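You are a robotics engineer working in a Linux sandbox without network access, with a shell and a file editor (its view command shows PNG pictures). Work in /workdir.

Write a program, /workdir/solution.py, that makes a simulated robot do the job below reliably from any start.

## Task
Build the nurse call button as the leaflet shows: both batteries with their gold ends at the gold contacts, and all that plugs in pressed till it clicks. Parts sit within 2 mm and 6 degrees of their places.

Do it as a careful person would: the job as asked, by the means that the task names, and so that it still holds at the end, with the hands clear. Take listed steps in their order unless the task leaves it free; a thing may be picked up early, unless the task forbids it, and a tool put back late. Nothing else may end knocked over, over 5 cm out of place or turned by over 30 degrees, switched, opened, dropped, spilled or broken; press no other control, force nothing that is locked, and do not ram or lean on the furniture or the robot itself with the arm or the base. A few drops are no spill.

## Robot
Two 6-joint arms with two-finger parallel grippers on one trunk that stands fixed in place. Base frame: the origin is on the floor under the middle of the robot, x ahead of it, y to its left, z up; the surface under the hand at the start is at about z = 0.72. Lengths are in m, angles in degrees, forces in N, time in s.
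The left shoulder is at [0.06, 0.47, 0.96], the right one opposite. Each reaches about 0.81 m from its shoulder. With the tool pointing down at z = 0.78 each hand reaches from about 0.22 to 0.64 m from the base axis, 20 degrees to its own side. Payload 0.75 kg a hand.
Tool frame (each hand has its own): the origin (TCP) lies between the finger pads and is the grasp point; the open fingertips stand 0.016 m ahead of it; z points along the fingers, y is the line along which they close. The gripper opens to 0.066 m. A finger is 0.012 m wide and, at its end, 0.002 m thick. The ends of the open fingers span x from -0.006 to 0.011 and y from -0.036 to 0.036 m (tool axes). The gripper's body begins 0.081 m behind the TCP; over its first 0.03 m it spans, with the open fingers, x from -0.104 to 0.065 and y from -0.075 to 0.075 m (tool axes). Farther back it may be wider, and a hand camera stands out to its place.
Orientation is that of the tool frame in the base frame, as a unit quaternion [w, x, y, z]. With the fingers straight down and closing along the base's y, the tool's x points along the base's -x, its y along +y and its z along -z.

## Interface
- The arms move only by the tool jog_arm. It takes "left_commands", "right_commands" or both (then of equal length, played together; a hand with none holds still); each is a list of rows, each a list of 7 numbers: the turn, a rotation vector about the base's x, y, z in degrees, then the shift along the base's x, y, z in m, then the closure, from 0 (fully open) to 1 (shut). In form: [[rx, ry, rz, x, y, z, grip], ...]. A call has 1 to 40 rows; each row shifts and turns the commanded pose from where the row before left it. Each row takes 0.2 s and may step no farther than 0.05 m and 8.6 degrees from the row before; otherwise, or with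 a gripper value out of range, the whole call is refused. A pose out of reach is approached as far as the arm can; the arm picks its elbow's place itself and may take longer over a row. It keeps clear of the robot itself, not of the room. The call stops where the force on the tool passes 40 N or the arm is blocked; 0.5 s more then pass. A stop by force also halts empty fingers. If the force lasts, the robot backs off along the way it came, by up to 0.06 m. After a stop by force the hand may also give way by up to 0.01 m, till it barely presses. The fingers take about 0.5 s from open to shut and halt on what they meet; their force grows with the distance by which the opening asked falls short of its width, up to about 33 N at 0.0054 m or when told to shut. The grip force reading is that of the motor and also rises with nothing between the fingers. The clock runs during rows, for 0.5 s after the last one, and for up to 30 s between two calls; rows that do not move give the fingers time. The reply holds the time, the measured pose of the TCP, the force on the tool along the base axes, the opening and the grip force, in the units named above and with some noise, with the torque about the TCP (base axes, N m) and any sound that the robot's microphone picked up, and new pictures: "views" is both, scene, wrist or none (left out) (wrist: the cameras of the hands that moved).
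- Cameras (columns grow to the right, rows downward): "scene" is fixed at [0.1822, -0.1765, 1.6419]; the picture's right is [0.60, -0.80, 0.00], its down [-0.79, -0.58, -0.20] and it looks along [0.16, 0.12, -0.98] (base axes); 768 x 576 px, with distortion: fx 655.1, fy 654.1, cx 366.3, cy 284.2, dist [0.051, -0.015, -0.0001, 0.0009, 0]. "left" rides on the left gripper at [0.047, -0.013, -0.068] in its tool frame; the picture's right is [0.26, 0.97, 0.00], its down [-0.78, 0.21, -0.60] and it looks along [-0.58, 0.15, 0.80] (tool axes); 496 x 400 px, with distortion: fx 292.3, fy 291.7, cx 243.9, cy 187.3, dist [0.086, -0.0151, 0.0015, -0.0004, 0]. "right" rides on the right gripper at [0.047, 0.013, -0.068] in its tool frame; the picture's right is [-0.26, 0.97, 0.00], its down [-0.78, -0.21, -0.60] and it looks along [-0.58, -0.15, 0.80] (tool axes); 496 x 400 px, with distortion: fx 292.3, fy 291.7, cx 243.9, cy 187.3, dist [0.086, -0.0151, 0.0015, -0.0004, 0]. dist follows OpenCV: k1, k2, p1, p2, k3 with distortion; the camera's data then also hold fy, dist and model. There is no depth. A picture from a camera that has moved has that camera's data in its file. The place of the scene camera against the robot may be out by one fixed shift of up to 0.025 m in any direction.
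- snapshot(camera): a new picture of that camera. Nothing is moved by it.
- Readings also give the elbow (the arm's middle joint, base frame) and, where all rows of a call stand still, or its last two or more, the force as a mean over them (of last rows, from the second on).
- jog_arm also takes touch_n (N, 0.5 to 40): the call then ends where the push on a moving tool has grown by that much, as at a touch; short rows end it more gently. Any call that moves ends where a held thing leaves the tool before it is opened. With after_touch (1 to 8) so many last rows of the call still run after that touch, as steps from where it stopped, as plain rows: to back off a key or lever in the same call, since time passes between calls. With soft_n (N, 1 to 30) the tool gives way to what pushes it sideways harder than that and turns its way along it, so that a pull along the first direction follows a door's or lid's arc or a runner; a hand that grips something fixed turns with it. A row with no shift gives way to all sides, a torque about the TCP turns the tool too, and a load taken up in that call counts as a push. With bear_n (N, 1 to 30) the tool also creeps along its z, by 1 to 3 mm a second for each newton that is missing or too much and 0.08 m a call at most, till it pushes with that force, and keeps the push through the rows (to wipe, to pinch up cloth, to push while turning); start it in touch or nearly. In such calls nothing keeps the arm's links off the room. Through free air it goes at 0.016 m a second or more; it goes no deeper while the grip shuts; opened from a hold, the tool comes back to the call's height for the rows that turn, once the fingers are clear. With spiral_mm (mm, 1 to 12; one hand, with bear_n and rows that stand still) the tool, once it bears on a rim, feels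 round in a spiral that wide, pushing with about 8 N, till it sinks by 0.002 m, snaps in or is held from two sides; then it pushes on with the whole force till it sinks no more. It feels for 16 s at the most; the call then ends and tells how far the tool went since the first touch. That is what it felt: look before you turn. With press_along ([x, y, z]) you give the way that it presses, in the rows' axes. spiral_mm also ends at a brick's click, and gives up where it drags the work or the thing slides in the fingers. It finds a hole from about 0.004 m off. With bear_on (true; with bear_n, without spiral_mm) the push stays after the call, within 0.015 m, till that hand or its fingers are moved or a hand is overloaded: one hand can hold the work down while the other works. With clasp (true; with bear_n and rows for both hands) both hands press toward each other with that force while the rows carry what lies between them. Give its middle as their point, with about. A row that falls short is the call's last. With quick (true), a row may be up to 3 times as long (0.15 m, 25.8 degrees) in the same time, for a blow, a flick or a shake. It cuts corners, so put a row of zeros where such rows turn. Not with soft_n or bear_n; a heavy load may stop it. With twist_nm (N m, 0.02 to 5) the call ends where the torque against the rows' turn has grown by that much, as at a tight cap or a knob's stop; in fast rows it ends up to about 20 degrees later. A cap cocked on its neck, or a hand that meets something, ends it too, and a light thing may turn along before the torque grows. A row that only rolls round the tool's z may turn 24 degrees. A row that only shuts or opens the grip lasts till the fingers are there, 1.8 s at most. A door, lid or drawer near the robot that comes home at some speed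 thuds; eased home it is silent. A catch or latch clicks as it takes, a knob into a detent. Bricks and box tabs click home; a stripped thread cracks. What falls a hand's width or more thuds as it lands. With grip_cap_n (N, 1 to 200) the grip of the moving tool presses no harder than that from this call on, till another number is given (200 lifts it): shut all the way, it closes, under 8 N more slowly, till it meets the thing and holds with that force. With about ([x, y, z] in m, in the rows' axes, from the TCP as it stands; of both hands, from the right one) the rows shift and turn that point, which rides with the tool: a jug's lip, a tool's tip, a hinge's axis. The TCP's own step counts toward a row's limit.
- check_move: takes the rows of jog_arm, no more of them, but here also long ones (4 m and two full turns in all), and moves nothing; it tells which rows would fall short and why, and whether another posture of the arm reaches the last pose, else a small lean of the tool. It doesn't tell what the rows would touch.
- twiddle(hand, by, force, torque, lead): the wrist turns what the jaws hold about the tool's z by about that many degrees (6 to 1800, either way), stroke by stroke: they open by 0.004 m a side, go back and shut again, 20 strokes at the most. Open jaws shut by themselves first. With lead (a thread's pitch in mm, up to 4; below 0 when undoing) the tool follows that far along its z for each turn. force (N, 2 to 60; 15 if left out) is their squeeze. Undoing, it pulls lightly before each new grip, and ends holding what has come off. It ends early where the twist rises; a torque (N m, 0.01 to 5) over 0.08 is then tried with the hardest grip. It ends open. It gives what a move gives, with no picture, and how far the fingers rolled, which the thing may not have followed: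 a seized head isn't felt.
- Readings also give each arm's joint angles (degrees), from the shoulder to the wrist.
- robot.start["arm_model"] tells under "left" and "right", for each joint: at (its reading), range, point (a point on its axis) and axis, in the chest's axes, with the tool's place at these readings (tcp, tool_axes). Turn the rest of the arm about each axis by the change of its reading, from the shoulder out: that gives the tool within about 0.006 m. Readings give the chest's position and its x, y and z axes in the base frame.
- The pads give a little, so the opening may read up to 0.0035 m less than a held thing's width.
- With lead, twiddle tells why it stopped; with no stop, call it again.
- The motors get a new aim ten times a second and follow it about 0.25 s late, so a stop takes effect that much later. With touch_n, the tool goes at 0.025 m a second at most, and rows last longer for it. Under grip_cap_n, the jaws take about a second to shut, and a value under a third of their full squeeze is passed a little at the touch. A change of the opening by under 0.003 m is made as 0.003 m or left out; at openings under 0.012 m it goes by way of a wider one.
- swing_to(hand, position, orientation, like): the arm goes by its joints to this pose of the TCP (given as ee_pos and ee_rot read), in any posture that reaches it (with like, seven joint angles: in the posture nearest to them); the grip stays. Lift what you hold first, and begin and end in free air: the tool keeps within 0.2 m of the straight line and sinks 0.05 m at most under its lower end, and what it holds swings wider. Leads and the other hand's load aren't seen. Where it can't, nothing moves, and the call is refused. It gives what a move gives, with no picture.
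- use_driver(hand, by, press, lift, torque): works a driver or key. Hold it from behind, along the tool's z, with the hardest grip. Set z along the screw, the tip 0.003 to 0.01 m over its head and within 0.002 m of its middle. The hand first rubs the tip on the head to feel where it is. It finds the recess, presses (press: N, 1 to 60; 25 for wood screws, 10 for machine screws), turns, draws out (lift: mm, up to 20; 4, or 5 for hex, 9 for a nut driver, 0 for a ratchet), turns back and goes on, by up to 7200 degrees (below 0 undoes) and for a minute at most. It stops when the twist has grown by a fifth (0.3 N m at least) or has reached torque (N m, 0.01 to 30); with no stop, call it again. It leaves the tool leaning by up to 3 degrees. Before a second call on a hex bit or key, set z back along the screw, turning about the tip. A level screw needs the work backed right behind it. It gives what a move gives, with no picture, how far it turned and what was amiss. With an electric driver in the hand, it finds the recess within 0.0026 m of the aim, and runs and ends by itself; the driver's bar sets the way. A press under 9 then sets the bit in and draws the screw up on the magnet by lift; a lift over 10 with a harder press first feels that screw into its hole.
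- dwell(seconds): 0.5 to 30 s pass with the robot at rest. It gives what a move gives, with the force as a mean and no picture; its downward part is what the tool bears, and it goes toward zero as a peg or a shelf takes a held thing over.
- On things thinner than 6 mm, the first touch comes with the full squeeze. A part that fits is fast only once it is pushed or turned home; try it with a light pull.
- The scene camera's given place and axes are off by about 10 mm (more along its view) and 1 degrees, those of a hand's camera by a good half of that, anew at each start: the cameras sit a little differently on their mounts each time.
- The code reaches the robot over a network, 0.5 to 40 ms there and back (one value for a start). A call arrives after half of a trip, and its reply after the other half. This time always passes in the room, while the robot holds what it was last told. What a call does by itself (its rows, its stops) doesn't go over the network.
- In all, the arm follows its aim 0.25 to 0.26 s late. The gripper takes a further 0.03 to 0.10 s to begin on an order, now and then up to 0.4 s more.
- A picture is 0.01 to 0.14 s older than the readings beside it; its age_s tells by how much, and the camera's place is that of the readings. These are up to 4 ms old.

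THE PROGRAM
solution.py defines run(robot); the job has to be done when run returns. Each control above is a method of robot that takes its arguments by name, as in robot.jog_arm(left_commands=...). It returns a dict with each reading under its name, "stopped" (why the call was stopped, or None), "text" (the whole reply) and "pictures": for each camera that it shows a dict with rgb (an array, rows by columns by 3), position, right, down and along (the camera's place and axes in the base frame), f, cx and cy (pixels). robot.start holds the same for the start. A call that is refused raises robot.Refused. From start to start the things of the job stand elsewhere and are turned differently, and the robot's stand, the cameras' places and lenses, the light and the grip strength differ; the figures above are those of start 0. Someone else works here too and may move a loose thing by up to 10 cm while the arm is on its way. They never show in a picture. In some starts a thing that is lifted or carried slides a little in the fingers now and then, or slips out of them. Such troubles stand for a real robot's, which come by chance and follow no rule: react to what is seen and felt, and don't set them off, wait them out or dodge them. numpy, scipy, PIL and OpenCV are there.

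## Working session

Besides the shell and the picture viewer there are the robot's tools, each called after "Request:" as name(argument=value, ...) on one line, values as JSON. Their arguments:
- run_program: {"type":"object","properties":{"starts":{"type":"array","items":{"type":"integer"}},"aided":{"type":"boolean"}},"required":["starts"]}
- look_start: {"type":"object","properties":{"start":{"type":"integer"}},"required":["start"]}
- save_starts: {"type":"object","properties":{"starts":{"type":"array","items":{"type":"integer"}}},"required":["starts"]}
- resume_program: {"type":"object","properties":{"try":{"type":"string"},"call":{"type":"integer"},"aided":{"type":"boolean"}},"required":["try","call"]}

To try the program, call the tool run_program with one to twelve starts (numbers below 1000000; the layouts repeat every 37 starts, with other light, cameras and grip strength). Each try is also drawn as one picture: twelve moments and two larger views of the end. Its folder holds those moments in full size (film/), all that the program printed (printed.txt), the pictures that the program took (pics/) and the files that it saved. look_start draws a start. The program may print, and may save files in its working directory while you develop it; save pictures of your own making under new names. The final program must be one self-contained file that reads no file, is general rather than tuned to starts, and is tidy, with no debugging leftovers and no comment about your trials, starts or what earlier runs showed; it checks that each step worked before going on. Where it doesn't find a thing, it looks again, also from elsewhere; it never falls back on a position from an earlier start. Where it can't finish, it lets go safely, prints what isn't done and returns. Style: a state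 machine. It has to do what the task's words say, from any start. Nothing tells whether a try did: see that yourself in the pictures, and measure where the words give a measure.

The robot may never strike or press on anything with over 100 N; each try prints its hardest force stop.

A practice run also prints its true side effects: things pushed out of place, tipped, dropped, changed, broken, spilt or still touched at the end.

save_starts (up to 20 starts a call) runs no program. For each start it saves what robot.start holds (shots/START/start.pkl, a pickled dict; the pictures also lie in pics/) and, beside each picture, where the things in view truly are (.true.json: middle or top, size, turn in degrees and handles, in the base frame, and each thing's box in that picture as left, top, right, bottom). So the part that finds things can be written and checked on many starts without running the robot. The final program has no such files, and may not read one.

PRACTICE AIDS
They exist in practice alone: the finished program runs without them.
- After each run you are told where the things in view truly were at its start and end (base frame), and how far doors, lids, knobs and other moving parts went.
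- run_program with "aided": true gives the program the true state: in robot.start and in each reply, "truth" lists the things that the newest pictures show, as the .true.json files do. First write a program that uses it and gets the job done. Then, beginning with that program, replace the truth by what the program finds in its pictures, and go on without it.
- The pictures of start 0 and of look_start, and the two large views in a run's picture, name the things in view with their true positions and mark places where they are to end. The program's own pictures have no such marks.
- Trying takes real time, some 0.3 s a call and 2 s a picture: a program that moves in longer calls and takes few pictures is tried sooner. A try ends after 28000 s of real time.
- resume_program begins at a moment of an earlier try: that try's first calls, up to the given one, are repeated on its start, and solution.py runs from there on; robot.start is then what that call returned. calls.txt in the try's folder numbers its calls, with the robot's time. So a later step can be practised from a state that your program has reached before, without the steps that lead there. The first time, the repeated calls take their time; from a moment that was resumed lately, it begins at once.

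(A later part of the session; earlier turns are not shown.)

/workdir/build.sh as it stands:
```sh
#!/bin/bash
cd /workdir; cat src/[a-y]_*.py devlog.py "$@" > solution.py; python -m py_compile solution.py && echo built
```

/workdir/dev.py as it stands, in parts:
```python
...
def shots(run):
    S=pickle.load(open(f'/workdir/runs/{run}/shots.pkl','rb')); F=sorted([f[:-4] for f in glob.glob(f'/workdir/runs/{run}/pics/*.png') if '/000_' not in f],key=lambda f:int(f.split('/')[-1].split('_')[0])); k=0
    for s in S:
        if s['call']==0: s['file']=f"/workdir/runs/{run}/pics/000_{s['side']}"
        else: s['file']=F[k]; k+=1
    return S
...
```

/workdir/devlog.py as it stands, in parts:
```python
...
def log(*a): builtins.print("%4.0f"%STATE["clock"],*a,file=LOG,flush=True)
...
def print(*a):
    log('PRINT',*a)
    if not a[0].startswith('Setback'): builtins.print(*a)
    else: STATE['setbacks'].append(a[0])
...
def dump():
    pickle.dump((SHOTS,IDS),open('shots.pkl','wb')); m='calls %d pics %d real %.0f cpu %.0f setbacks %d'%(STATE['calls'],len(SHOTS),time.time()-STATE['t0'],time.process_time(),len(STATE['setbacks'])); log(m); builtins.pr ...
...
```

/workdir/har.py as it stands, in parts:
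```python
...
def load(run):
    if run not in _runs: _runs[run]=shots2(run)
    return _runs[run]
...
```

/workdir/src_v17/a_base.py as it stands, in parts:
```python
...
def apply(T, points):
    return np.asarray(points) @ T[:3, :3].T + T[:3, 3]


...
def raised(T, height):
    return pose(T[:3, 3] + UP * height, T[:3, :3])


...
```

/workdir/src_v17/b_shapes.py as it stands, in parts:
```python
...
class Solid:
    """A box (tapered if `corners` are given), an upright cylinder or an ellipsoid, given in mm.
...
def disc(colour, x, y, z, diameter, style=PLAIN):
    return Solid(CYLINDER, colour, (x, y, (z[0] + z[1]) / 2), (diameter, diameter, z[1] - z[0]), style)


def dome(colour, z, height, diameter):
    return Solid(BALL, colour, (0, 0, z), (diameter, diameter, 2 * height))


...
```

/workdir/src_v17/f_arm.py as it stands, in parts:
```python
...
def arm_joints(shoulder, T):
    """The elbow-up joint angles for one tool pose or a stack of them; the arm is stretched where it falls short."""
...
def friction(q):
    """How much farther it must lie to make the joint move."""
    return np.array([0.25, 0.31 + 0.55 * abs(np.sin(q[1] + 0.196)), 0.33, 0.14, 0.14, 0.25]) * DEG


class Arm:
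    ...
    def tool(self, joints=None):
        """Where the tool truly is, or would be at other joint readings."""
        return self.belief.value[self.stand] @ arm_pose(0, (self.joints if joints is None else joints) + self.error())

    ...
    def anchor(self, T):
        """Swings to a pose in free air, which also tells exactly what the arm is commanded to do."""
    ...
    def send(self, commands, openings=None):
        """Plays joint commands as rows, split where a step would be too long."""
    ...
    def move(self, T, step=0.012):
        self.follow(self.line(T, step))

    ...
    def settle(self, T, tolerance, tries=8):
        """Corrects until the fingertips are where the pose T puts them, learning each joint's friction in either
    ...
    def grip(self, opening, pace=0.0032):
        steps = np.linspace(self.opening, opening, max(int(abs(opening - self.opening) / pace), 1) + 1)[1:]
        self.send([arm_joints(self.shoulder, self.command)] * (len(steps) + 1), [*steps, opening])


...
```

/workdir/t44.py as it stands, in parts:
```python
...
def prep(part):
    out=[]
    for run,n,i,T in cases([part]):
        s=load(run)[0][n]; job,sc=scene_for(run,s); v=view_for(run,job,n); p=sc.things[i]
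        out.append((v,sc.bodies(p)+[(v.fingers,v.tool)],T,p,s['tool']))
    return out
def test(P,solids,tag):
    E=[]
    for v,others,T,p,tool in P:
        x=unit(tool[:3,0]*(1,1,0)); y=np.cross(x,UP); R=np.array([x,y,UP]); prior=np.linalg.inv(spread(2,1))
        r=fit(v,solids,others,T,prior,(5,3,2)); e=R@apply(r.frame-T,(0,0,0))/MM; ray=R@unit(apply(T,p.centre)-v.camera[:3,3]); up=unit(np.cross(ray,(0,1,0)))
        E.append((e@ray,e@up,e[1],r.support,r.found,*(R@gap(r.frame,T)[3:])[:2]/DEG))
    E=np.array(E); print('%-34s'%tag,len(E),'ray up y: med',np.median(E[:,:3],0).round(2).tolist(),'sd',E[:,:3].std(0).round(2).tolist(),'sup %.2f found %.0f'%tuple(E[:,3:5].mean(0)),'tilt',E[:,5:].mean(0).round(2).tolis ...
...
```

View /workdir/v/a.png

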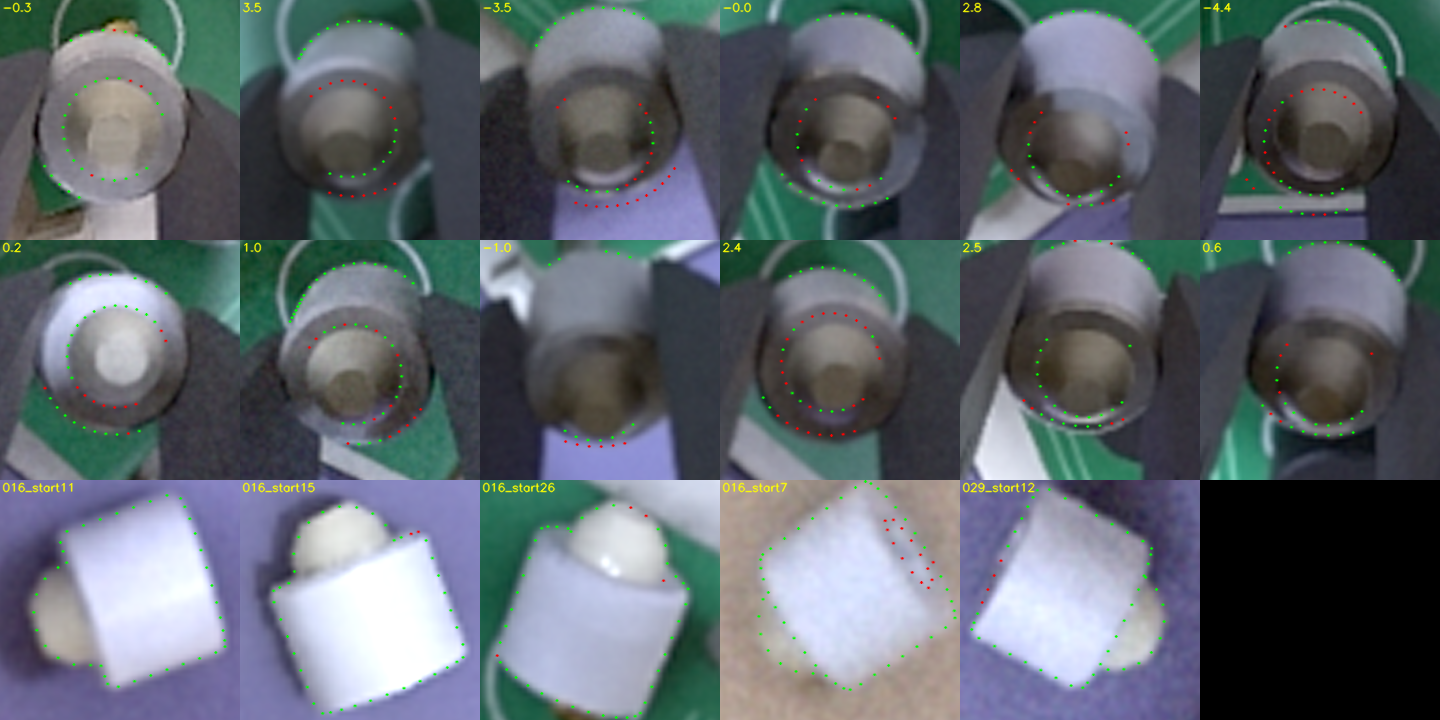

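```bash
cd /workdir && export OMP_NUM_THREADS=1 OPENBLAS_NUM_THREADS=1 && cat > t46.py <<'E'
from t44 import *
P=prep('lamp'); D=Solid(BALL,"cream",(0,0,10.2),(8.3,8.3,8),MUTE)
for d in (13,12.7):
  for h in (10,9.7):
    test(P,[disc("white",0,0,(0,h),d,SHINY),D],f'shiny body d{d} h{h}')
    test(P,[disc("white",0,0,(0,h-.4),d),disc("white",0,0,(h-.05,h),d,SHINY),D],f'ring d{d} h{h}')
    test(P,[disc("white",0,0,(0,h-.4),d,SHINY),disc("white",0,0,(h-.05,h),d,SHINY),D],f'shiny+ring d{d} h{h}')
    test(P,[disc("white",0,0,(0,h-.4),d),disc("white",0,0,(h-.05,h),d,SHINY),D,disc("cream",0,0,(13.9,14),4,SHINY)],f'ring+top d{d} h{h}')
E
python t46.py
```

```text
shiny body d13 h10                 41 ray up y: med [1.12, 0.14, 0.11] sd [1.11, 0.48, 0.62] sup 0.94 found 21 tilt [0.05, -0.24]
ring d13 h10                       41 ray up y: med [2.03, 0.33, 0.02] sd [1.85, 0.53, 0.72] sup 0.81 found 33 tilt [0.05, 2.12]
shiny+ring d13 h10                 41 ray up y: med [2.08, 0.3, 0.05] sd [1.85, 0.49, 0.71] sup 0.89 found 38 tilt [0.05, 2.01]
ring+top d13 h10                   41 ray up y: med [1.83, 0.28, 0.03] sd [1.27, 0.53, 0.66] sup 0.73 found 39 tilt [0.1, 1.59]
shiny body d13 h9.7                41 ray up y: med [0.78, 0.08, 0.11] sd [1.19, 0.45, 0.62] sup 0.94 found 21 tilt [0.03, -0.19]
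ring d13 h9.7                      41 ray up y: med [1.53, 0.23, 0.03] sd [2.17, 0.53, 0.78] sup 0.81 found 32 tilt [0.08, 2.33]
shiny+ring d13 h9.7                41 ray up y: med [1.56, 0.19, 0.08] sd [2.18, 0.47, 0.73] sup 0.89 found 37 tilt [0.04, 2.23]
ring+top d13 h9.7                  41 ray up y: med [1.1, 0.21, 0.1] sd [1.27, 0.52, 0.65] sup 0.70 found 37 tilt [0.04, 1.39]
shiny body d12.7 h10               41 ray up y: med [-0.06, 0.22, 0.1] sd [1.32, 0.47, 0.64] sup 0.94 found 21 tilt [-0.02, -0.12]
ring d12.7 h10                     41 ray up y: med [0.85, 0.31, 0.06] sd [1.62, 0.53, 0.66] sup 0.81 found 33 tilt [0.03, 2.3]
shiny+ring d12.7 h10               41 ray up y: med [0.85, 0.28, 0.07] sd [1.61, 0.46, 0.66] sup 0.89 found 38 tilt [-0.01, 2.18]
ring+top d12.7 h10                 41 ray up y: med [0.55, 0.28, 0.05] sd [1.28, 0.53, 0.65] sup 0.75 found 40 tilt [0.03, 1.63]
shiny body d12.7 h9.7              41 ray up y: med [-0.54, 0.14, 0.03] sd [1.21, 0.45, 0.65] sup 0.94 found 21 tilt [-0.03, -0.08]
ring d12.7 h9.7                    41 ray up y: med [0.03, 0.23, -0.05] sd [1.99, 0.52, 0.74] sup 0.81 found 32 tilt [0.02, 2.24]
shiny+ring d12.7 h9.7              41 ray up y: med [0.18, 0.19, 0.02] sd [1.67, 0.45, 0.68] sup 0.90 found 37 tilt [0.03, 2.29]
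ring+top d12.7 h9.7                41 ray up y: med [0.0, 0.19, 0.06] sd [1.21, 0.51, 0.64] sup 0.71 found 37 tilt [-0.01, 1.54]
```

```bash
cd /workdir && export OMP_NUM_THREADS=1 OPENBLAS_NUM_THREADS=1 && cat > t46.py <<'E'
from t44 import *
def sh(S,which=(0,)):
    S=[copy.copy(s) for s in S]
    for k in which: S[k].style=SHINY
    return S
P=prep('buzzer'); B=[disc("glossy",0,0,(0,11.7),15.7),BUZZER[1]]; test(P,B,'buzzer'); test(P,sh(B),'shiny')
P=prep('lens'); L=[LENS[0],disc("red",0,0,(5.4,13.9),17.7),dome("red",13.9,3.1,17.6)]; test(P,L,'lens'); test(P,sh(L,(0,1,2)),'shiny')
P=prep('switch'); test(P,SWITCH,'switch'); test(P,sh(SWITCH),'shiny'); test(P,[box("blue",0,0,(0,10.9),13.85,13.85),SWITCH[1]],'13.85')
P=prep('radio'); test(P,RADIO,'radio'); test(P,[box("grey",0,0,(0,11.8),11.8,19.8,SHINY)],'small')
P=prep('cover'); test(P,COVER,'cover'); test(P,sh(COVER),'shiny')
P=prep('circuit board'); test(P,BOARD,'board')
E
python t46.py; python - <<'E'
import pickle,glob,numpy as np,collections
Z=collections.defaultdict(collections.Counter)
import json
for f in glob.glob('/workdir/shots/*/pics/*scene*.true.json')+glob.glob('/workdir/shots/*/*scene*.true.json'):
    T=json.load(open(f)); T=T if isinstance(T,list) else T.get('things',T)
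    for t in T:
        if any(k in t['name'] for k in('lens','key','signal','buzzer')): Z[t['name']][(t['centre'][2],t.get('tilt'),tuple(t['size']))]+=1
for k,v in Z.items(): print(k,v.most_common(3))
E
```

```text
buzzer                             47 ray up y: med [0.04, -0.11, 0.06] sd [0.9, 0.57, 0.57] sup 0.87 found 36 tilt [0.04, 0.01]
shiny                              47 ray up y: med [0.3, 0.03, 0.06] sd [1.12, 0.49, 0.55] sup 0.96 found 40 tilt [0.02, 0.37]
lens                               18 ray up y: med [-0.19, -0.34, -0.02] sd [1.29, 0.57, 0.59] sup 0.94 found 56 tilt [-0.18, -0.32]
shiny                              18 ray up y: med [-0.56, -0.35, -0.01] sd [1.19, 0.59, 0.49] sup 0.83 found 60 tilt [-0.17, -0.73]
switch                             22 ray up y: med [0.11, 0.16, 0.22] sd [0.93, 0.56, 0.67] sup 0.81 found 43 tilt [0.02, 0.07]
shiny                              22 ray up y: med [0.6, 0.1, 0.25] sd [2.43, 0.48, 0.78] sup 0.84 found 40 tilt [-0.01, -0.19]
13.85                              22 ray up y: med [-0.65, 0.18, 0.18] sd [0.96, 0.56, 0.65] sup 0.80 found 43 tilt [0.03, 0.17]
radio                              21 ray up y: med [0.12, 0.07, 0.01] sd [1.93, 0.44, 0.47] sup 0.93 found 40 tilt [-0.02, 0.12]
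small                              21 ray up y: med [-1.27, 0.0, 0.01] sd [1.94, 0.42, 0.47] sup 0.94 found 40 tilt [0.01, 0.1]
cover                              20 ray up y: med [1.02, -0.22, -0.31] sd [0.79, 0.74, 0.83] sup 0.83 found 171 tilt [0.04, -0.17]
shiny                              20 ray up y: med [1.02, -0.23, -0.3] sd [0.74, 0.73, 0.81] sup 0.88 found 180 tilt [0.06, -0.17]
board                              66 ray up y: med [0.1, -0.19, 0.02] sd [1.0, 0.48, 0.49] sup 0.86 found 217 tilt [0.01, 0.01]
signal lamp [((0.736, 0, (0.013, 0.013, 0.014)), 30), ((0.727, 0, (0.013, 0.013, 0.014)), 3), ((0.726, 90, (0.013, 0.013, 0.014)), 3)]
round buzzer [((0.735, 0, (0.016, 0.016, 0.012)), 37)]
round call key [((0.737, 0, (0.036, 0.036, 0.017)), 30), ((0.733, 31, (0.036, 0.036, 0.017)), 3), ((0.733, 27, (0.036, 0.036, 0.017)), 1)]
lamp lens [((0.737, 0, (0.018, 0.018, 0.017)), 30), ((0.729, 90, (0.018, 0.018, 0.017)), 6), ((0.73, 121, (0.018, 0.018, 0.017)), 1)]
```

```bash
cd /workdir && export OMP_NUM_THREADS=1 OPENBLAS_NUM_THREADS=1 && grep -h "settle" runs/029_start32/log.txt | awk '{print}' | cut -c1-100 | sed -n 1,32p; python - <<'E'
import pickle,numpy as np
for r,v in (('029_start32',33),('029_start32',36)):
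    S,I=pickle.load(open(f'runs/{r}/shots.pkl','rb')); print(np.degrees(S[v]['joints']).round(1).tolist())
E
grep -B3 -A1 "cannot be lined\|do not get round" runs/029_start15/log.txt | cut -c1-120 | head -20
```

```text
 148    settle [ 1.8 -1.1  0.2] -> [ 0.2 -1.  -0.1] [-0.3  0.4 -0.3] 2
 153    settle [-0.  1. -2.] -> [-1.1  1.3 -2. ] [0.6 0.2 0.3] 5
 171    settle [ 1.9 -0.2 -0.1] -> [0.8 0.3 1.3] [ 0.6  0.7 -0.1] 8
 210    settle [ 0.6 -2.4 -4.4] -> [-0.  -0.9 -0.5] [-0.2  0.5 -0.4] 1
 216    settle [ 2.3 -0.3  1. ] -> [ 1.3 -0.1 -0.3] [-0.3  0.6  0.1] 5
 240    settle [ 0.6 -2.3 -0.5] -> [ 0.4 -0.5  0.8] [0.4 0.2 0.2] 7
 267    settle [ 3.1 -1.7  0.3] -> [ 0.9 -0.4  1.2] [0.4 0.6 0.2] 4
 273    settle [2.  0.7 0.6] -> [ 0.4 -0.5  0.4] [-0.1 -0.   0.2] 5
 290    settle [-0.9 -5.4 -1.5] -> [ 3.6 -2.2  4.9] [-0.1 -0.1  0.2] 8
 303    settle [ 3.4 -1.6 -0.7] -> [ 2.5 -1.2  3. ] [0.3 0.3 0.2] 8
 316    settle [ 1.9 -1.2 -3.5] -> [1.7 0.  1.9] [0.6 0.2 0.3] 8
 334    settle [ 1.7 -2.4 -1.9] -> [ 1.7 -1.2  0.1] [-0.2  0.1  0.3] 8
 359    settle [ 4.3 -2.8 -5.9] -> [ 1.3 -1.4  1.8] [ 0.3  0.2 -0.2] 3
 400    settle [ 2.9 -2.3  0.1] -> [ 0.2 -0.3  1. ] [ 0.1 -0.3  0.5] 2
 404    settle [ 0.4 -0.7  0.3] -> [ 0.4 -0.7  0.2] [ 0.3 -0.1  0.4] 2
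 421    settle [-0.9 -0.1 -0.4] -> [-0.   0.2 -0.3] [ 0.2 -0.2 -0. ] 1
 442    settle [ 2.3 -3.1 -7.5] -> [ 1.3 -0.8  1.4] [-0.3 -0.1  0.2] 3
 468    settle [-1.3 -0.6 -4.8] -> [-0.7 -0.7 -1.1] [ 0. -0. -0.] 2
 473    settle [-0.1  1.  -0.8] -> [-0.6 -0.3 -0.2] [-0.2  0.  -0. ] 3
 491    settle [-0.2 -1.3 -3.6] -> [0.6 0.  0.4] [ 0.2 -0.2  0.1] 7
 513    settle [  7.7  -5.3 -14.9] -> [ 1.1 -0.6  0.9] [-0.3  0.4  0.2] 3
 542    settle [-0.3 -0.7 -3.8] -> [ 0.5 -1.   0.4] [-0.1 -0.2  0.3] 6
 546    settle [-2.2  0.3 -0.8] -> [-0.2 -0.2 -1. ] [ 0.4 -0.9 -0. ] 2
 563    settle [ 0.4  1.5 -7.1] -> [ 0.4 -0.   0.4] [ 0.5  0.2 -0.5] 3
 584    settle [-0.3 -1.  -9.2] -> [-0.8 -0.8 -0.2] [-0.  -0.2  0.4] 1
 618    settle [-1.3  0.5 -4.4] -> [ 0.7 -0.1  0.7] [-0.2 -0.5  0.3] 3
 624    settle [ 1.5 -0.5 -0.1] -> [ 0.9 -0.1 -0.2] [-0.3  0.4  0.3] 5
 643    settle [ 2.8  0.5 -4.7] -> [1.7 0.2 0.8] [-0.2 -0.1 -0.3] 8
 661    settle [ 1.  -1.9 -2.7] -> [ 2.3 -0.1  1.5] [ 0.2  0.4 -0.4] 8
 680    settle [ 1.9 -0.2 -7.6] -> [ 0.7 -0.2  1.4] [-0.2 -0.3  0.1] 8
[-41.7, 59.1, 52.5, 4.1, 42.8, 163.4]
[-42.3, 58.8, 53.5, 4.5, 42.0, 163.1]
1128    v138 key ok 102/113 s1.0 [ 0.1  0.4 -0.4] [ 0.2 -0.   0. ]
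1136    settle [ 1.1 -0.6 -4.1] -> [ 0.2 -1.8  1.5] [-0.2  0.9 -0.1] 8
1142    settle [ 2.4 -1.9  3.2] -> [-1.2 -2.9  1.4] [-0.2  0.5 -0.1] 5
1142 PRINT Setback: the fingers do not get round the key.
1142 - recover key left #636 cpu 224   
--
1171    v141 key ok 104/116 s0.6 [-0.1  0.2 -0.3] [ 0.1  0.  -0. ]
1178    settle [-0.8  1.4 -4.2] -> [ 0.9 -1.6  2.9] [0.8 0.4 0.2] 8
1184    settle [ 1.9 -3.1  4.7] -> [ 1.9 -4.2  4.4] [-0.2  0.2 -0. ] 5
1184 PRINT Setback: the fingers do not get round the key.
1184 - recover key left #659 cpu 226   
--
1198    v144 key ok 101/117 s0.3 [-0.1  0.  -0.1] [-0.   0.1  0. ]
1200    settle [ 0.1  0.1 -2. ] -> [ 0.4 -0.5  1.3] [0.6 0.5 0.1] 2
1206    settle [ 1.5 -0.9  2.7] -> [ 1.9 -2.5  3.1] [ 0.1  0.2 -0. ] 5
1206 PRINT Setback: the fingers do not get round the key.
1206 - recover key left #674 cpu 227   
```

```bash
cd /workdir && cat > pf.py <<'E'


def run(robot):
    job=Job(robot); arm=job.rig.arms[0]; P=builtins.print
    q=np.radians([-41.7,55.5,52.5,4.1,46.4,163.4]); T=arm.tool(q); arm.anchor(raised(T,.05)); arm.move(T)
    f=lambda a:' '.join('%5.2f'%x for x in np.degrees(a))
    for j in (1,2):
        c0=arm_joints(arm.shoulder,arm.command); base=arm.joints+sag(arm.joints); out=[]
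        for d in [0,-.4,-.8,-1.2,-1.6,-2,-1.2,-.4,0,.4,.8,1.2,1.6,2,1.2,.4,0,-.4,-.8,-1.2,-1.6]:
            c=base.copy(); c[j]+=d*DEG; arm.send([c]*2); out.append('%.1f:%.2f/%.2f'%(d,*np.degrees(c-sag(arm.joints)-arm.joints)[[j,3-j]]))
        log('joint',j,'friction %.2f'%np.degrees(friction(q)[j]),' '.join(out))
    cor=Arm.correct
    def correct(self,T):
        q0=self.joints; g=cor(self,T); log('     want',f((g-q0)[:3]),'got',f((self.joints-q0)[:3]),'lead',f(np.where(self.drag>0,*self.lead)[:3]),'miss',apply(T-self.tool(),FINGERTIP)/MM); return g
    Arm.correct=correct
    for k in range(3):
        arm.move(raised(T,.028)); arm.move(raised(T,.004),.006); arm.settle(T,.35*MM)
E
./build.sh pf.py
```

```text
built
```

Request:
run_program(starts=[32], aided=true)

```text
start 32: the program ran to its end; ended at 60 s after 57 calls; force stops 0; side effects: none; picture: runs/032_start32/film.png
truly, at the start (base frame, m): circuit board middle [0.595, 0.15, 0.741], turned -90.0 degrees; signal lamp middle [0.572, 0.075, 0.736], turned 155.0 degrees; round buzzer middle [0.504, 0.126, 0.735], turned 98.0 degrees; push switch middle [0.51, 0.155, 0.736], turned -90.0 degrees; radio module middle [0.355, 0.136, 0.726], turned 1.0 degrees; battery cell middle [0.56, -0.212, 0.736], turned 48.0 degrees; battery cell middle [0.502, -0.237, 0.736], turned 139.0 degrees; call unit cover middle [0.427, -0.02, 0.742], turned -60.0 degrees; round call key middle [0.365, -0.305, 0.733], turned -108.0 degrees; lamp lens middle [0.399, -0.144, 0.737], turned -146.0 degrees; purple work board middle [0.51, -0.035, 0.728], turned -90.0 degrees; call unit back middle [0.56, -0.035, 0.739], turned -90.0 degrees
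truly, at the end (base frame, m): circuit board middle [0.595, 0.15, 0.741], turned -90.0 degrees; signal lamp middle [0.572, 0.075, 0.736], turned 155.0 degrees; round buzzer middle [0.504, 0.126, 0.735], turned 98.0 degrees; push switch middle [0.51, 0.155, 0.736], turned -90.0 degrees; radio module middle [0.355, 0.136, 0.726], turned 1.0 degrees; battery cell middle [0.56, -0.212, 0.736], turned 48.0 degrees; battery cell middle [0.502, -0.237, 0.736], turned 139.0 degrees; call unit cover middle [0.427, -0.02, 0.742], turned -60.0 degrees; round call key middle [0.365, -0.305, 0.733], turned -108.0 degrees; lamp lens middle [0.399, -0.144, 0.737], turned -146.0 degrees; call unit back middle [0.56, -0.035, 0.739], turned -90.0 degrees; purple work board middle [0.51, -0.035, 0.728], turned -90.0 degrees; call button leaflet middle [0.749, 0.006, 0.853], turned -90.0 degrees
```

```bash
cd /workdir && cat runs/032_start32/log.txt | cut -c1-420
```

```text
  25 joint 1 friction 0.82 0.0:0.04/-0.19 -0.4:-0.26/-0.33 -0.8:-0.74/0.15 -1.2:-1.01/0.02 -1.6:-1.28/0.16 -2.0:-1.20/0.27 -1.2:-0.32/0.13 -0.4:0.45/0.11 0.0:0.53/0.32 0.4:0.56/0.23 0.8:0.85/-0.13 1.2:0.87/-0.32 1.6:1.07/-0.36 2.0:0.70/-0.32 1.2:-0.10/-0.11 0.4:-0.86/-0.12 0.0:-0.87/-0.16 -0.4:-1.04/-0.25 -0.8:-0.87/-0.10 -1.2:-0.81/-0.10 -1.6:-0.99/-0.25
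  45 joint 2 friction 0.33 0.0:0.32/-0.07 -0.4:-0.03/0.08 -0.8:-0.15/-0.02 -1.2:0.36/-0.02 -1.6:-0.11/0.04 -2.0:-0.12/0.01 -1.2:0.67/0.01 -0.4:0.27/-0.03 0.0:0.65/-0.06 0.4:-0.24/0.01 0.8:-0.37/0.02 1.2:-0.20/-0.09 1.6:0.30/-0.14 2.0:-0.47/-0.10 1.2:-0.35/-0.02 0.4:-0.09/-0.08 0.0:-0.16/0.08 -0.4:-0.12/-0.03 -0.8:-0.79/0.11 -1.2:0.09/0.11 -1.6:-0.06/0.02
  48      want  0.02  0.16  0.00 got -0.02 -0.02  0.39 lead  0.00  0.00  0.00 miss [ 0.2 -0.1 -0.1]
  48    settle [ 2.  -1.8 -0.3] -> [ 0.2 -0.1 -0.1] [-0. -0.  0.] 1
  52      want  0.02  0.39  0.00 got  0.06  0.32  0.07 lead  0.00  0.07  0.00 miss [ 0.1  0.  -0.4]
  52    settle [ 1.4 -1.1 -3.1] -> [ 0.1  0.  -0.4] [0.1 0.1 0.1] 1
  56      want -0.07  0.13  0.00 got -0.01  0.54  0.13 lead  0.00  0.10  0.00 miss [ 1.1 -1.4  5.6]
  57      want -0.02 -0.47  0.00 got -0.02  0.07 -0.95 lead  0.03  0.00  0.00 miss [-0.6  0.2  1.1]
  58      want -0.03 -0.14  0.00 got  0.02  0.02 -0.19 lead  0.03  0.20  0.00 miss [-0.6  0.2  0.5]
  59      want  0.04 -0.80  1.71 got  0.01 -0.40  1.17 lead  0.00  0.26  0.00 miss [-0.3  0.8  1.4]
  60      want  0.03 -0.17  0.00 got  0.01 -0.26  0.18 lead  0.03  0.42  0.00 miss [ 0.4  0.4 -0. ]
  60    settle [-0.  -1.2 -1. ] -> [ 0.4  0.4 -0. ] [-0.  -0.3 -0.2] 5
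```

```bash
cd /workdir && for f in exp1.py exp2.py exp3.py; do echo "## $f"; cut -c1-220 $f | head -32; done; ls runs/010_start13 runs/011_start13 runs/012_start7 | head -40
```

```text
## exp1.py
NAMES={'circuit board':'circuit board','round buzzer':'buzzer','signal lamp':'lamp','radio module':'radio','push switch':'switch','battery cell':'battery','call unit cover':'cover','lamp lens':'lens','round call key':'ke
def observe(sc,arm,*wanted,tries=8):
    v=sc.view(arm); res={}
    for t in [sc.mat,sc.back,sc.parts[0]]:
        if t not in wanted and not t.holder: sc.track(v,t)
    return [sc.track(v,t,tries) for t in wanted]
def settle(arm,goal,tol,tag):
    e0=apply(goal,FINGERTIP)-apply(arm.tool(),FINGERTIP); c=STATE['calls']; arm.settle(goal,FINGERTIP,tol); log(' settle',tag,e0/MM,'->',(apply(goal,FINGERTIP)-apply(arm.tool(),FINGERTIP))/MM,gap(goal,arm.tool())[3:]/DEG
def one(sc,part):
    rig=sc.rig; B=sc.belief
    plan=Carry(rig.arms,part,sc.pose(part),sc.seat(part),sc.bodies(part))
    if plan.cost==np.inf: log('no plan',part.name); return
    arm=plan.arm; log('==',part.name,arm.side,'cost %.1f'%plan.cost,'tool z',plan.hold[:3,2],'w',plan.grip.width)
    for a in rig.arms:
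        if a is not arm: park(sc,a)
    goal=lambda: sc.pose(part)@plan.hold
    top=apply(sc.pose(part),part.points)[:,2].max()-apply(goal(),FINGERTIP)[2]
    arm.opening=WIDEST; travel(sc,arm,raised(goal(),top+.04)); B.loosen(part,spread((2,2,0),(0,0,2)))
    if not observe(sc,arm,part,tries=12)[0].good: return
    arm.opening=gaping(plan.grip,5*MM); arm.move(raised(goal(),top+.007)); observe(sc,arm,part)
    settle(arm,raised(goal(),top+.004),.7*MM,'above'); arm.move(goal(),.004); settle(arm,goal(),.5*MM,'grasp')
    T0=arm.tool(); arm.grip(plan.grip.width-.007,.003); log(' closed',arm.gap,g6(arm.tool(),T0))
    sc.take(arm,part); H=B.value[part]; point=apply(plan.hold,FINGERTIP); H=nudge(H,np.r_[0,-apply(H,point)[1],0,0,0,0]); B.define(part,lambda:H0,[],0) if False else None
    B.value[part]=H; B.loosen(part,spread(.5,1.5)); observe(sc,arm,part)
    arm.move(raised(arm.tool(),.03),.006); B.loosen(part,spread(.3,1)); observe(sc,arm,part); log(' in hand',g6(B.value[part],inv(plan.hold)),arm.gap)
    tools=sc.seat(part)@part.alike@inv(B.value[part]); best,_=best_pose(arm,tools,gaping(plan.grip,2*MM),sc.bodies(part))
    if best is None: best=tools[np.argmin(strain(arm,tools))]; log('no best')
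    S=inv(sc.seat(part))@best@B.value[part]
    at=lambda h: raised(sc.seat(part)@S,h)@inv(B.value[part])
    high=.03 if part.name=='cover' else part.entry+.014
    travel(sc,arm,at(high+.015)); B.loosen(part,spread(.3,1)); observe(sc,arm,part.host,part)
    settle(arm,at(high),1*MM,'high'); arm.move(at(part.entry+.004),.005); observe(sc,arm,part.host,part); log(' in hand',g6(B.value[part],inv(plan.hold)),arm.gap)
## exp2.py
def rows_to(arm,poses):
    out=[];c=arm.command
    for T in poses: g=gap(T,c); out.append([*(g[3:]/DEG).tolist(),*g[:3].tolist(),0]); c=T
    return out
def run(robot):
    rig=Rig(robot); D=[]
    try:
        for arm in rig.arms: arm.anchor(pose(arm.shoulder+PARKING,DOWN))
        for arm in rig.arms:
            s=arm.outward
            for p,R in (((.40,.06*s,.83),DOWN),((.47,.05*s,.82),rot_z(-s*.7)@rot_y(-.45)@DOWN)):
                arm.anchor(pose(p,R)); q0=arm_joints(arm.shoulder,arm.command); arm.send([q0]*3)
                seq=[0,0]+list(np.arange(1,9))+list(np.arange(7,-9,-1))+list(np.arange(-7,1))+[0,0]
                for k in seq:
                    q=q0+k*np.array([.1,.2,.15,.1,.1,.1])*DEG; arm.send([q]); D.append((arm.side,q,arm.joints,arm.force,arm.reading,arm.command))
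            arm.anchor(pose(arm.shoulder+PARKING,DOWN))
        arm=rig.arms[0]; first=True
        for yaw in (0,90,-90):
          for y in (0,.1,.2,.3):
            R=rot_z(yaw*DEG)@DOWN
            arm.anchor(pose((.36,y,.86),R))
            for z in (.745,.85):
                ps=[pose((.36,y,z),R)]+[pose((x,y,z),R) for x in np.arange(.33,.06,-.01)]
                r=robot.check_move(left_commands=rows_to(arm,ps)); log(yaw,y,z,r['text'][:(900 if first else 260)].replace('\n',' | ')); 
                if first: log(list(r)); first=False
    except Exception: log(traceback.format_exc())
    pickle.dump(D,open('d.pkl','wb')); finish()
## exp3.py
def run(robot):
    rig=Rig(robot); rng=np.random.default_rng(1); arm=rig.arms[0]; np.set_printoptions(precision=2)
    for a in rig.arms: a.anchor(pose(a.shoulder+PARKING,DOWN))
    arm.anchor(pose((.38,.1,.84),DOWN)); q0=arm_joints(arm.shoulder,arm.command); arm.send([q0]*3)
    for tag,amp,n,rest in (('tiny',np.ones(6)*.003,1,1),('wrist',np.array([0,0,0,.3,.3,0]),1,1),('wrist slow',np.array([0,0,0,.3,.3,0]),5,1),('big in band',np.array([.1,.4,.1,0,0,0]),1,1),('big',np.array([.5,1.2,.6,0,0,0
        X=[];C=[];last=arm_joints(arm.shoulder,arm.command)
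        for k in range(14):
            q=q0+rng.uniform(-1,1,6)*amp*DEG; arm.send([last+(q-last)*(i+1)/n for i in range(n)]+[q]*rest); last=q; X.append(arm.joints-q0); C.append(q-q0)
        X=np.array(X)/DEG;C=np.array(C)/DEG; log(tag,'sd meas',X.std(0),'sd err',(X-C).std(0))
        if 'wrist' in tag or 'tiny' in tag: log(np.round(C[:,4],2),'\n',np.round(X[:,4],2))
    finish()
runs/010_start13:
calls.txt
film
film.png
log.txt
pics
printed.txt
solution.py

runs/011_start13:
calls.txt
film
film.png
log.txt
pics
printed.txt
shots.pkl
solution.py

runs/012_start7:
calls.txt
film
film.png
log.txt
pics
printed.txt
shots.pkl
solution.py
```

```bash
cd /workdir && cat > pf.py <<'E'


def run(robot):
    job=Job(robot); arm=job.rig.arms[0]
    q=np.radians([-41.7,55.5,52.5,4.1,46.4,163.4]); T=arm.tool(q); arm.anchor(raised(T,.05)); arm.move(raised(T,.01))
    base=arm.joints+sag(arm.joints); q0=arm.joints
    def go_(tag,seq,j=2):
        out=[]
        for d in seq:
            c=base.copy(); c[j]+=d*DEG; arm.send([c]*2); out.append(np.degrees(arm.joints-q0))
        out=np.array(out); log(tag,'cmd',' '.join('%5.2f'%x for x in seq))
        for k in (1,2,4): log(tag,'  j%d'%k,' '.join('%5.2f'%x for x in out[:,k]))
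    go_('up',np.arange(0,3.01,.1)); go_('dn',np.arange(3,-.01,-.1)); go_('up',np.arange(0,3.01,.1)); go_('same',[3]*8); go_('tiny',[3+.002*(k%2) for k in range(12)]); go_('tog',[1,2]*6)
E
./build.sh pf.py
```

```text
built
```

Request:
run_program(starts=[32], aided=true)

```text
start 32: the program ran to its end; ended at 122 s after 127 calls; force stops 0; side effects: none; picture: runs/033_start32/film.png
truly, at the start (base frame, m): circuit board middle [0.595, 0.15, 0.741], turned -90.0 degrees; signal lamp middle [0.572, 0.075, 0.736], turned 155.0 degrees; round buzzer middle [0.504, 0.126, 0.735], turned 98.0 degrees; push switch middle [0.51, 0.155, 0.736], turned -90.0 degrees; radio module middle [0.355, 0.136, 0.726], turned 1.0 degrees; battery cell middle [0.56, -0.212, 0.736], turned 48.0 degrees; battery cell middle [0.502, -0.237, 0.736], turned 139.0 degrees; call unit cover middle [0.427, -0.02, 0.742], turned -60.0 degrees; round call key middle [0.365, -0.305, 0.733], turned -108.0 degrees; lamp lens middle [0.399, -0.144, 0.737], turned -146.0 degrees; purple work board middle [0.51, -0.035, 0.728], turned -90.0 degrees; call unit back middle [0.56, -0.035, 0.739], turned -90.0 degrees
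truly, at the end (base frame, m): circuit board middle [0.595, 0.15, 0.741], turned -90.0 degrees; signal lamp middle [0.572, 0.075, 0.736], turned 155.0 degrees; round buzzer middle [0.504, 0.126, 0.735], turned 98.0 degrees; push switch middle [0.51, 0.155, 0.736], turned -90.0 degrees; radio module middle [0.355, 0.136, 0.726], turned 1.0 degrees; battery cell middle [0.56, -0.212, 0.736], turned 48.0 degrees; battery cell middle [0.502, -0.237, 0.736], turned 139.0 degrees; call unit cover middle [0.427, -0.02, 0.742], turned -60.0 degrees; round call key middle [0.365, -0.305, 0.733], turned -108.0 degrees; lamp lens middle [0.399, -0.144, 0.737], turned -146.0 degrees; call unit back middle [0.56, -0.035, 0.739], turned -90.0 degrees; purple work board middle [0.51, -0.035, 0.728], turned -90.0 degrees; call button leaflet middle [0.749, 0.006, 0.853], turned -90.0 degrees
```

```bash
cd /workdir && cat runs/033_start32/log.txt | cut -c1-420
```

```text
  34 up cmd  0.00  0.10  0.20  0.30  0.40  0.50  0.60  0.70  0.80  0.90  1.00  1.10  1.20  1.30  1.40  1.50  1.60  1.70  1.80  1.90  2.00  2.10  2.20  2.30  2.40  2.50  2.60  2.70  2.80  2.90  3.00
  34 up   j1 -0.07 -0.08 -0.07 -0.02 -0.01 -0.07 -0.07  0.01 -0.00 -0.08 -0.03 -0.00 -0.05 -0.01 -0.01  0.02  0.02 -0.06 -0.00 -0.01 -0.06 -0.03 -0.04  0.02  0.03  0.00  0.05  0.02 -0.01 -0.03  0.00
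  34 up   j2  0.15  0.16  0.16  0.03  0.03  0.37  0.37  0.21  0.63  0.82  1.06  1.01  1.41  1.34  1.34  1.60  1.59  1.75  1.63  1.67  1.78  1.75  1.82  1.67  1.63  1.78  1.98  2.06  2.63  2.77  2.69
  34 up   j4  0.19  0.10  0.07  0.26  0.25 -0.20 -0.19 -0.00 -0.26 -0.37 -0.47 -0.39 -0.19 -0.15 -0.15  0.35  0.14 -0.19 -0.03  0.09 -0.13 -0.12 -0.19  0.63  0.65  0.23  0.07  0.03 -0.37 -0.31 -0.17
  63 dn cmd  3.00  2.90  2.80  2.70  2.60  2.50  2.40  2.30  2.20  2.10  2.00  1.90  1.80  1.70  1.60  1.50  1.40  1.30  1.20  1.10  1.00  0.90  0.80  0.70  0.60  0.50  0.40  0.30  0.20  0.10 -0.00
  63 dn   j1 -0.06  0.00 -0.00 -0.00 -0.09 -0.06 -0.04  0.03  0.03  0.03 -0.02 -0.01  0.07  0.07  0.00 -0.01  0.05  0.05  0.11  0.08 -0.01  0.02  0.03  0.05  0.02  0.10  0.08  0.05  0.05  0.05  0.04
  63 dn   j2  2.86  2.73  2.79  2.79  2.81  2.44  2.09  1.88  1.88  1.88  1.94  1.43  1.26  1.22  1.23  1.23  1.05  0.98  0.92  0.99  0.71  0.64  0.60  0.56  0.33  0.10  0.23  0.29  0.29  0.29  0.28
  63 dn   j4 -0.37 -0.21 -0.14 -0.14  0.07  0.47  0.59  0.40  0.40  0.40  0.24  0.58  0.58  0.62  0.46  0.47  0.69  0.87  0.20  0.16  0.29  0.33  0.36  0.38  0.54  0.28  0.18  0.20  0.42 -0.16 -0.15
  92 up cmd  0.00  0.10  0.20  0.30  0.40  0.50  0.60  0.70  0.80  0.90  1.00  1.10  1.20  1.30  1.40  1.50  1.60  1.70  1.80  1.90  2.00  2.10  2.20  2.30  2.40  2.50  2.60  2.70  2.80  2.90  3.00
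  92 up   j1  0.04 -0.01 -0.01  0.01 -0.05  0.01 -0.02  0.00 -0.00 -0.05 -0.01  0.04  0.03  0.07 -0.07  0.01  0.04  0.01  0.06  0.01  0.00  0.06  0.05 -0.05 -0.02  0.03  0.05  0.00  0.05  0.05  0.05
  92 up   j2  0.28  0.64  0.64  0.55  0.48  0.32  0.40  0.47  0.50  1.09  1.03  0.90  0.94  1.32  1.58  1.40  1.41  1.48  1.38  1.48  1.52  1.41  1.46  2.00  2.01  2.14  2.11  2.34  2.45  2.56  2.60
  92 up   j4 -0.15 -0.44 -0.44  0.30  0.27  0.37  0.15 -0.04  0.02 -0.38 -0.02  0.10  0.09 -0.24  0.11  0.23 -0.09  0.30  0.41  0.26  0.23  0.32  0.18 -0.17 -0.20  0.20  0.22  0.04 -0.03  0.19  0.15
  99 same cmd  3.00  3.00  3.00  3.00  3.00  3.00  3.00  3.00
  99 same   j1  0.02  0.01  0.01 -0.04 -0.08 -0.07 -0.08 -0.06
  99 same   j2  2.67  2.71  2.75  2.82  2.89  2.89  2.93  2.88
  99 same   j4  0.10  0.07  0.04  0.02 -0.02 -0.03 -0.06  0.03
 111 tiny cmd  3.00  3.00  3.00  3.00  3.00  3.00  3.00  3.00  3.00  3.00  3.00  3.00
 111 tiny   j1 -0.05 -0.07  0.00 -0.03 -0.03 -0.03 -0.02 -0.03 -0.03 -0.05 -0.05 -0.08
 111 tiny   j2  2.88  2.92  2.76  2.83  2.83  2.83  2.83  2.87  2.87  2.91  2.91  2.98
 111 tiny   j4  0.02  0.00  0.19  0.15  0.15  0.15  0.13  0.12  0.12  0.10  0.10  0.05
 122 tog cmd  1.00  2.00  1.00  2.00  1.00  2.00  1.00  2.00  1.00  2.00  1.00  2.00
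 122 tog   j1 -0.02 -0.05 -0.03 -0.09 -0.08 -0.02 -0.15 -0.06 -0.06 -0.02 -0.12 -0.04
 122 tog   j2  0.79  2.05  1.48  1.77  1.26  1.68  1.57  1.54  1.40  2.13  1.88  2.18
 122 tog   j4  0.67 -0.00  0.12 -0.10  0.14  0.15  0.17  0.18  0.13 -0.36 -0.17 -0.45
```

```bash
cd /workdir && cat > pf.py <<'E'


def run(robot):
    job=Job(robot); arm=job.rig.arms[0]
    q=np.radians([-41.7,59.1,52.5,4.1,42.8,163.4]); T=raised(arm.tool(q),-.002); arm.anchor(raised(T,.05)); arm.grip(.006,.03)
    f=lambda a:' '.join('%5.2f'%x for x in np.degrees(a))
    cor=Arm.correct; D=[]
    def correct(self,T):
        q0=self.joints; c0=arm_joints(self.shoulder,self.command); g=cor(self,T); D.append((q0,c0,g,arm_joints(self.shoulder,self.command),self.joints,self.drag,apply(T-self.tool(),FINGERTIP)))
        log('  want',f((g-q0)[[0,1,2,4]]),'err',f((self.joints-g)[[0,1,2,4]]),'lead',f(np.where(self.drag>0,*self.lead)[:3]),'miss',D[-1][-1]/MM); return g
    Arm.correct=correct
    for k in range(7):
        arm.move(raised(T,.028)); arm.move(raised(T,.004),.006); arm.settle(T,.35*MM)
    pickle.dump(D,open('d.pkl','wb'))
E
./build.sh pf.py
```

```text
built
```

Request:
run_program(starts=[32], aided=true)

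```text
start 32: the program ran to its end; ended at 72 s after 65 calls; force stops 0; side effects: none; picture: runs/034_start32/film.png
truly, at the start (base frame, m): circuit board middle [0.595, 0.15, 0.741], turned -90.0 degrees; signal lamp middle [0.572, 0.075, 0.736], turned 155.0 degrees; round buzzer middle [0.504, 0.126, 0.735], turned 98.0 degrees; push switch middle [0.51, 0.155, 0.736], turned -90.0 degrees; radio module middle [0.355, 0.136, 0.726], turned 1.0 degrees; battery cell middle [0.56, -0.212, 0.736], turned 48.0 degrees; battery cell middle [0.502, -0.237, 0.736], turned 139.0 degrees; call unit cover middle [0.427, -0.02, 0.742], turned -60.0 degrees; round call key middle [0.365, -0.305, 0.733], turned -108.0 degrees; lamp lens middle [0.399, -0.144, 0.737], turned -146.0 degrees; purple work board middle [0.51, -0.035, 0.728], turned -90.0 degrees; call unit back middle [0.56, -0.035, 0.739], turned -90.0 degrees
truly, at the end (base frame, m): circuit board middle [0.595, 0.15, 0.741], turned -90.0 degrees; signal lamp middle [0.572, 0.075, 0.736], turned 155.0 degrees; round buzzer middle [0.504, 0.126, 0.735], turned 98.0 degrees; push switch middle [0.51, 0.155, 0.736], turned -90.0 degrees; radio module middle [0.355, 0.136, 0.726], turned 1.0 degrees; battery cell middle [0.56, -0.212, 0.736], turned 48.0 degrees; battery cell middle [0.502, -0.237, 0.736], turned 139.0 degrees; call unit cover middle [0.427, -0.02, 0.742], turned -60.0 degrees; round call key middle [0.365, -0.305, 0.733], turned -108.0 degrees; lamp lens middle [0.399, -0.144, 0.737], turned -146.0 degrees; call unit back middle [0.56, -0.035, 0.739], turned -90.0 degrees; purple work board middle [0.51, -0.035, 0.728], turned -90.0 degrees; call button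 leaflet middle [0.749, 0.006, 0.853], turned -90.0 degrees
```

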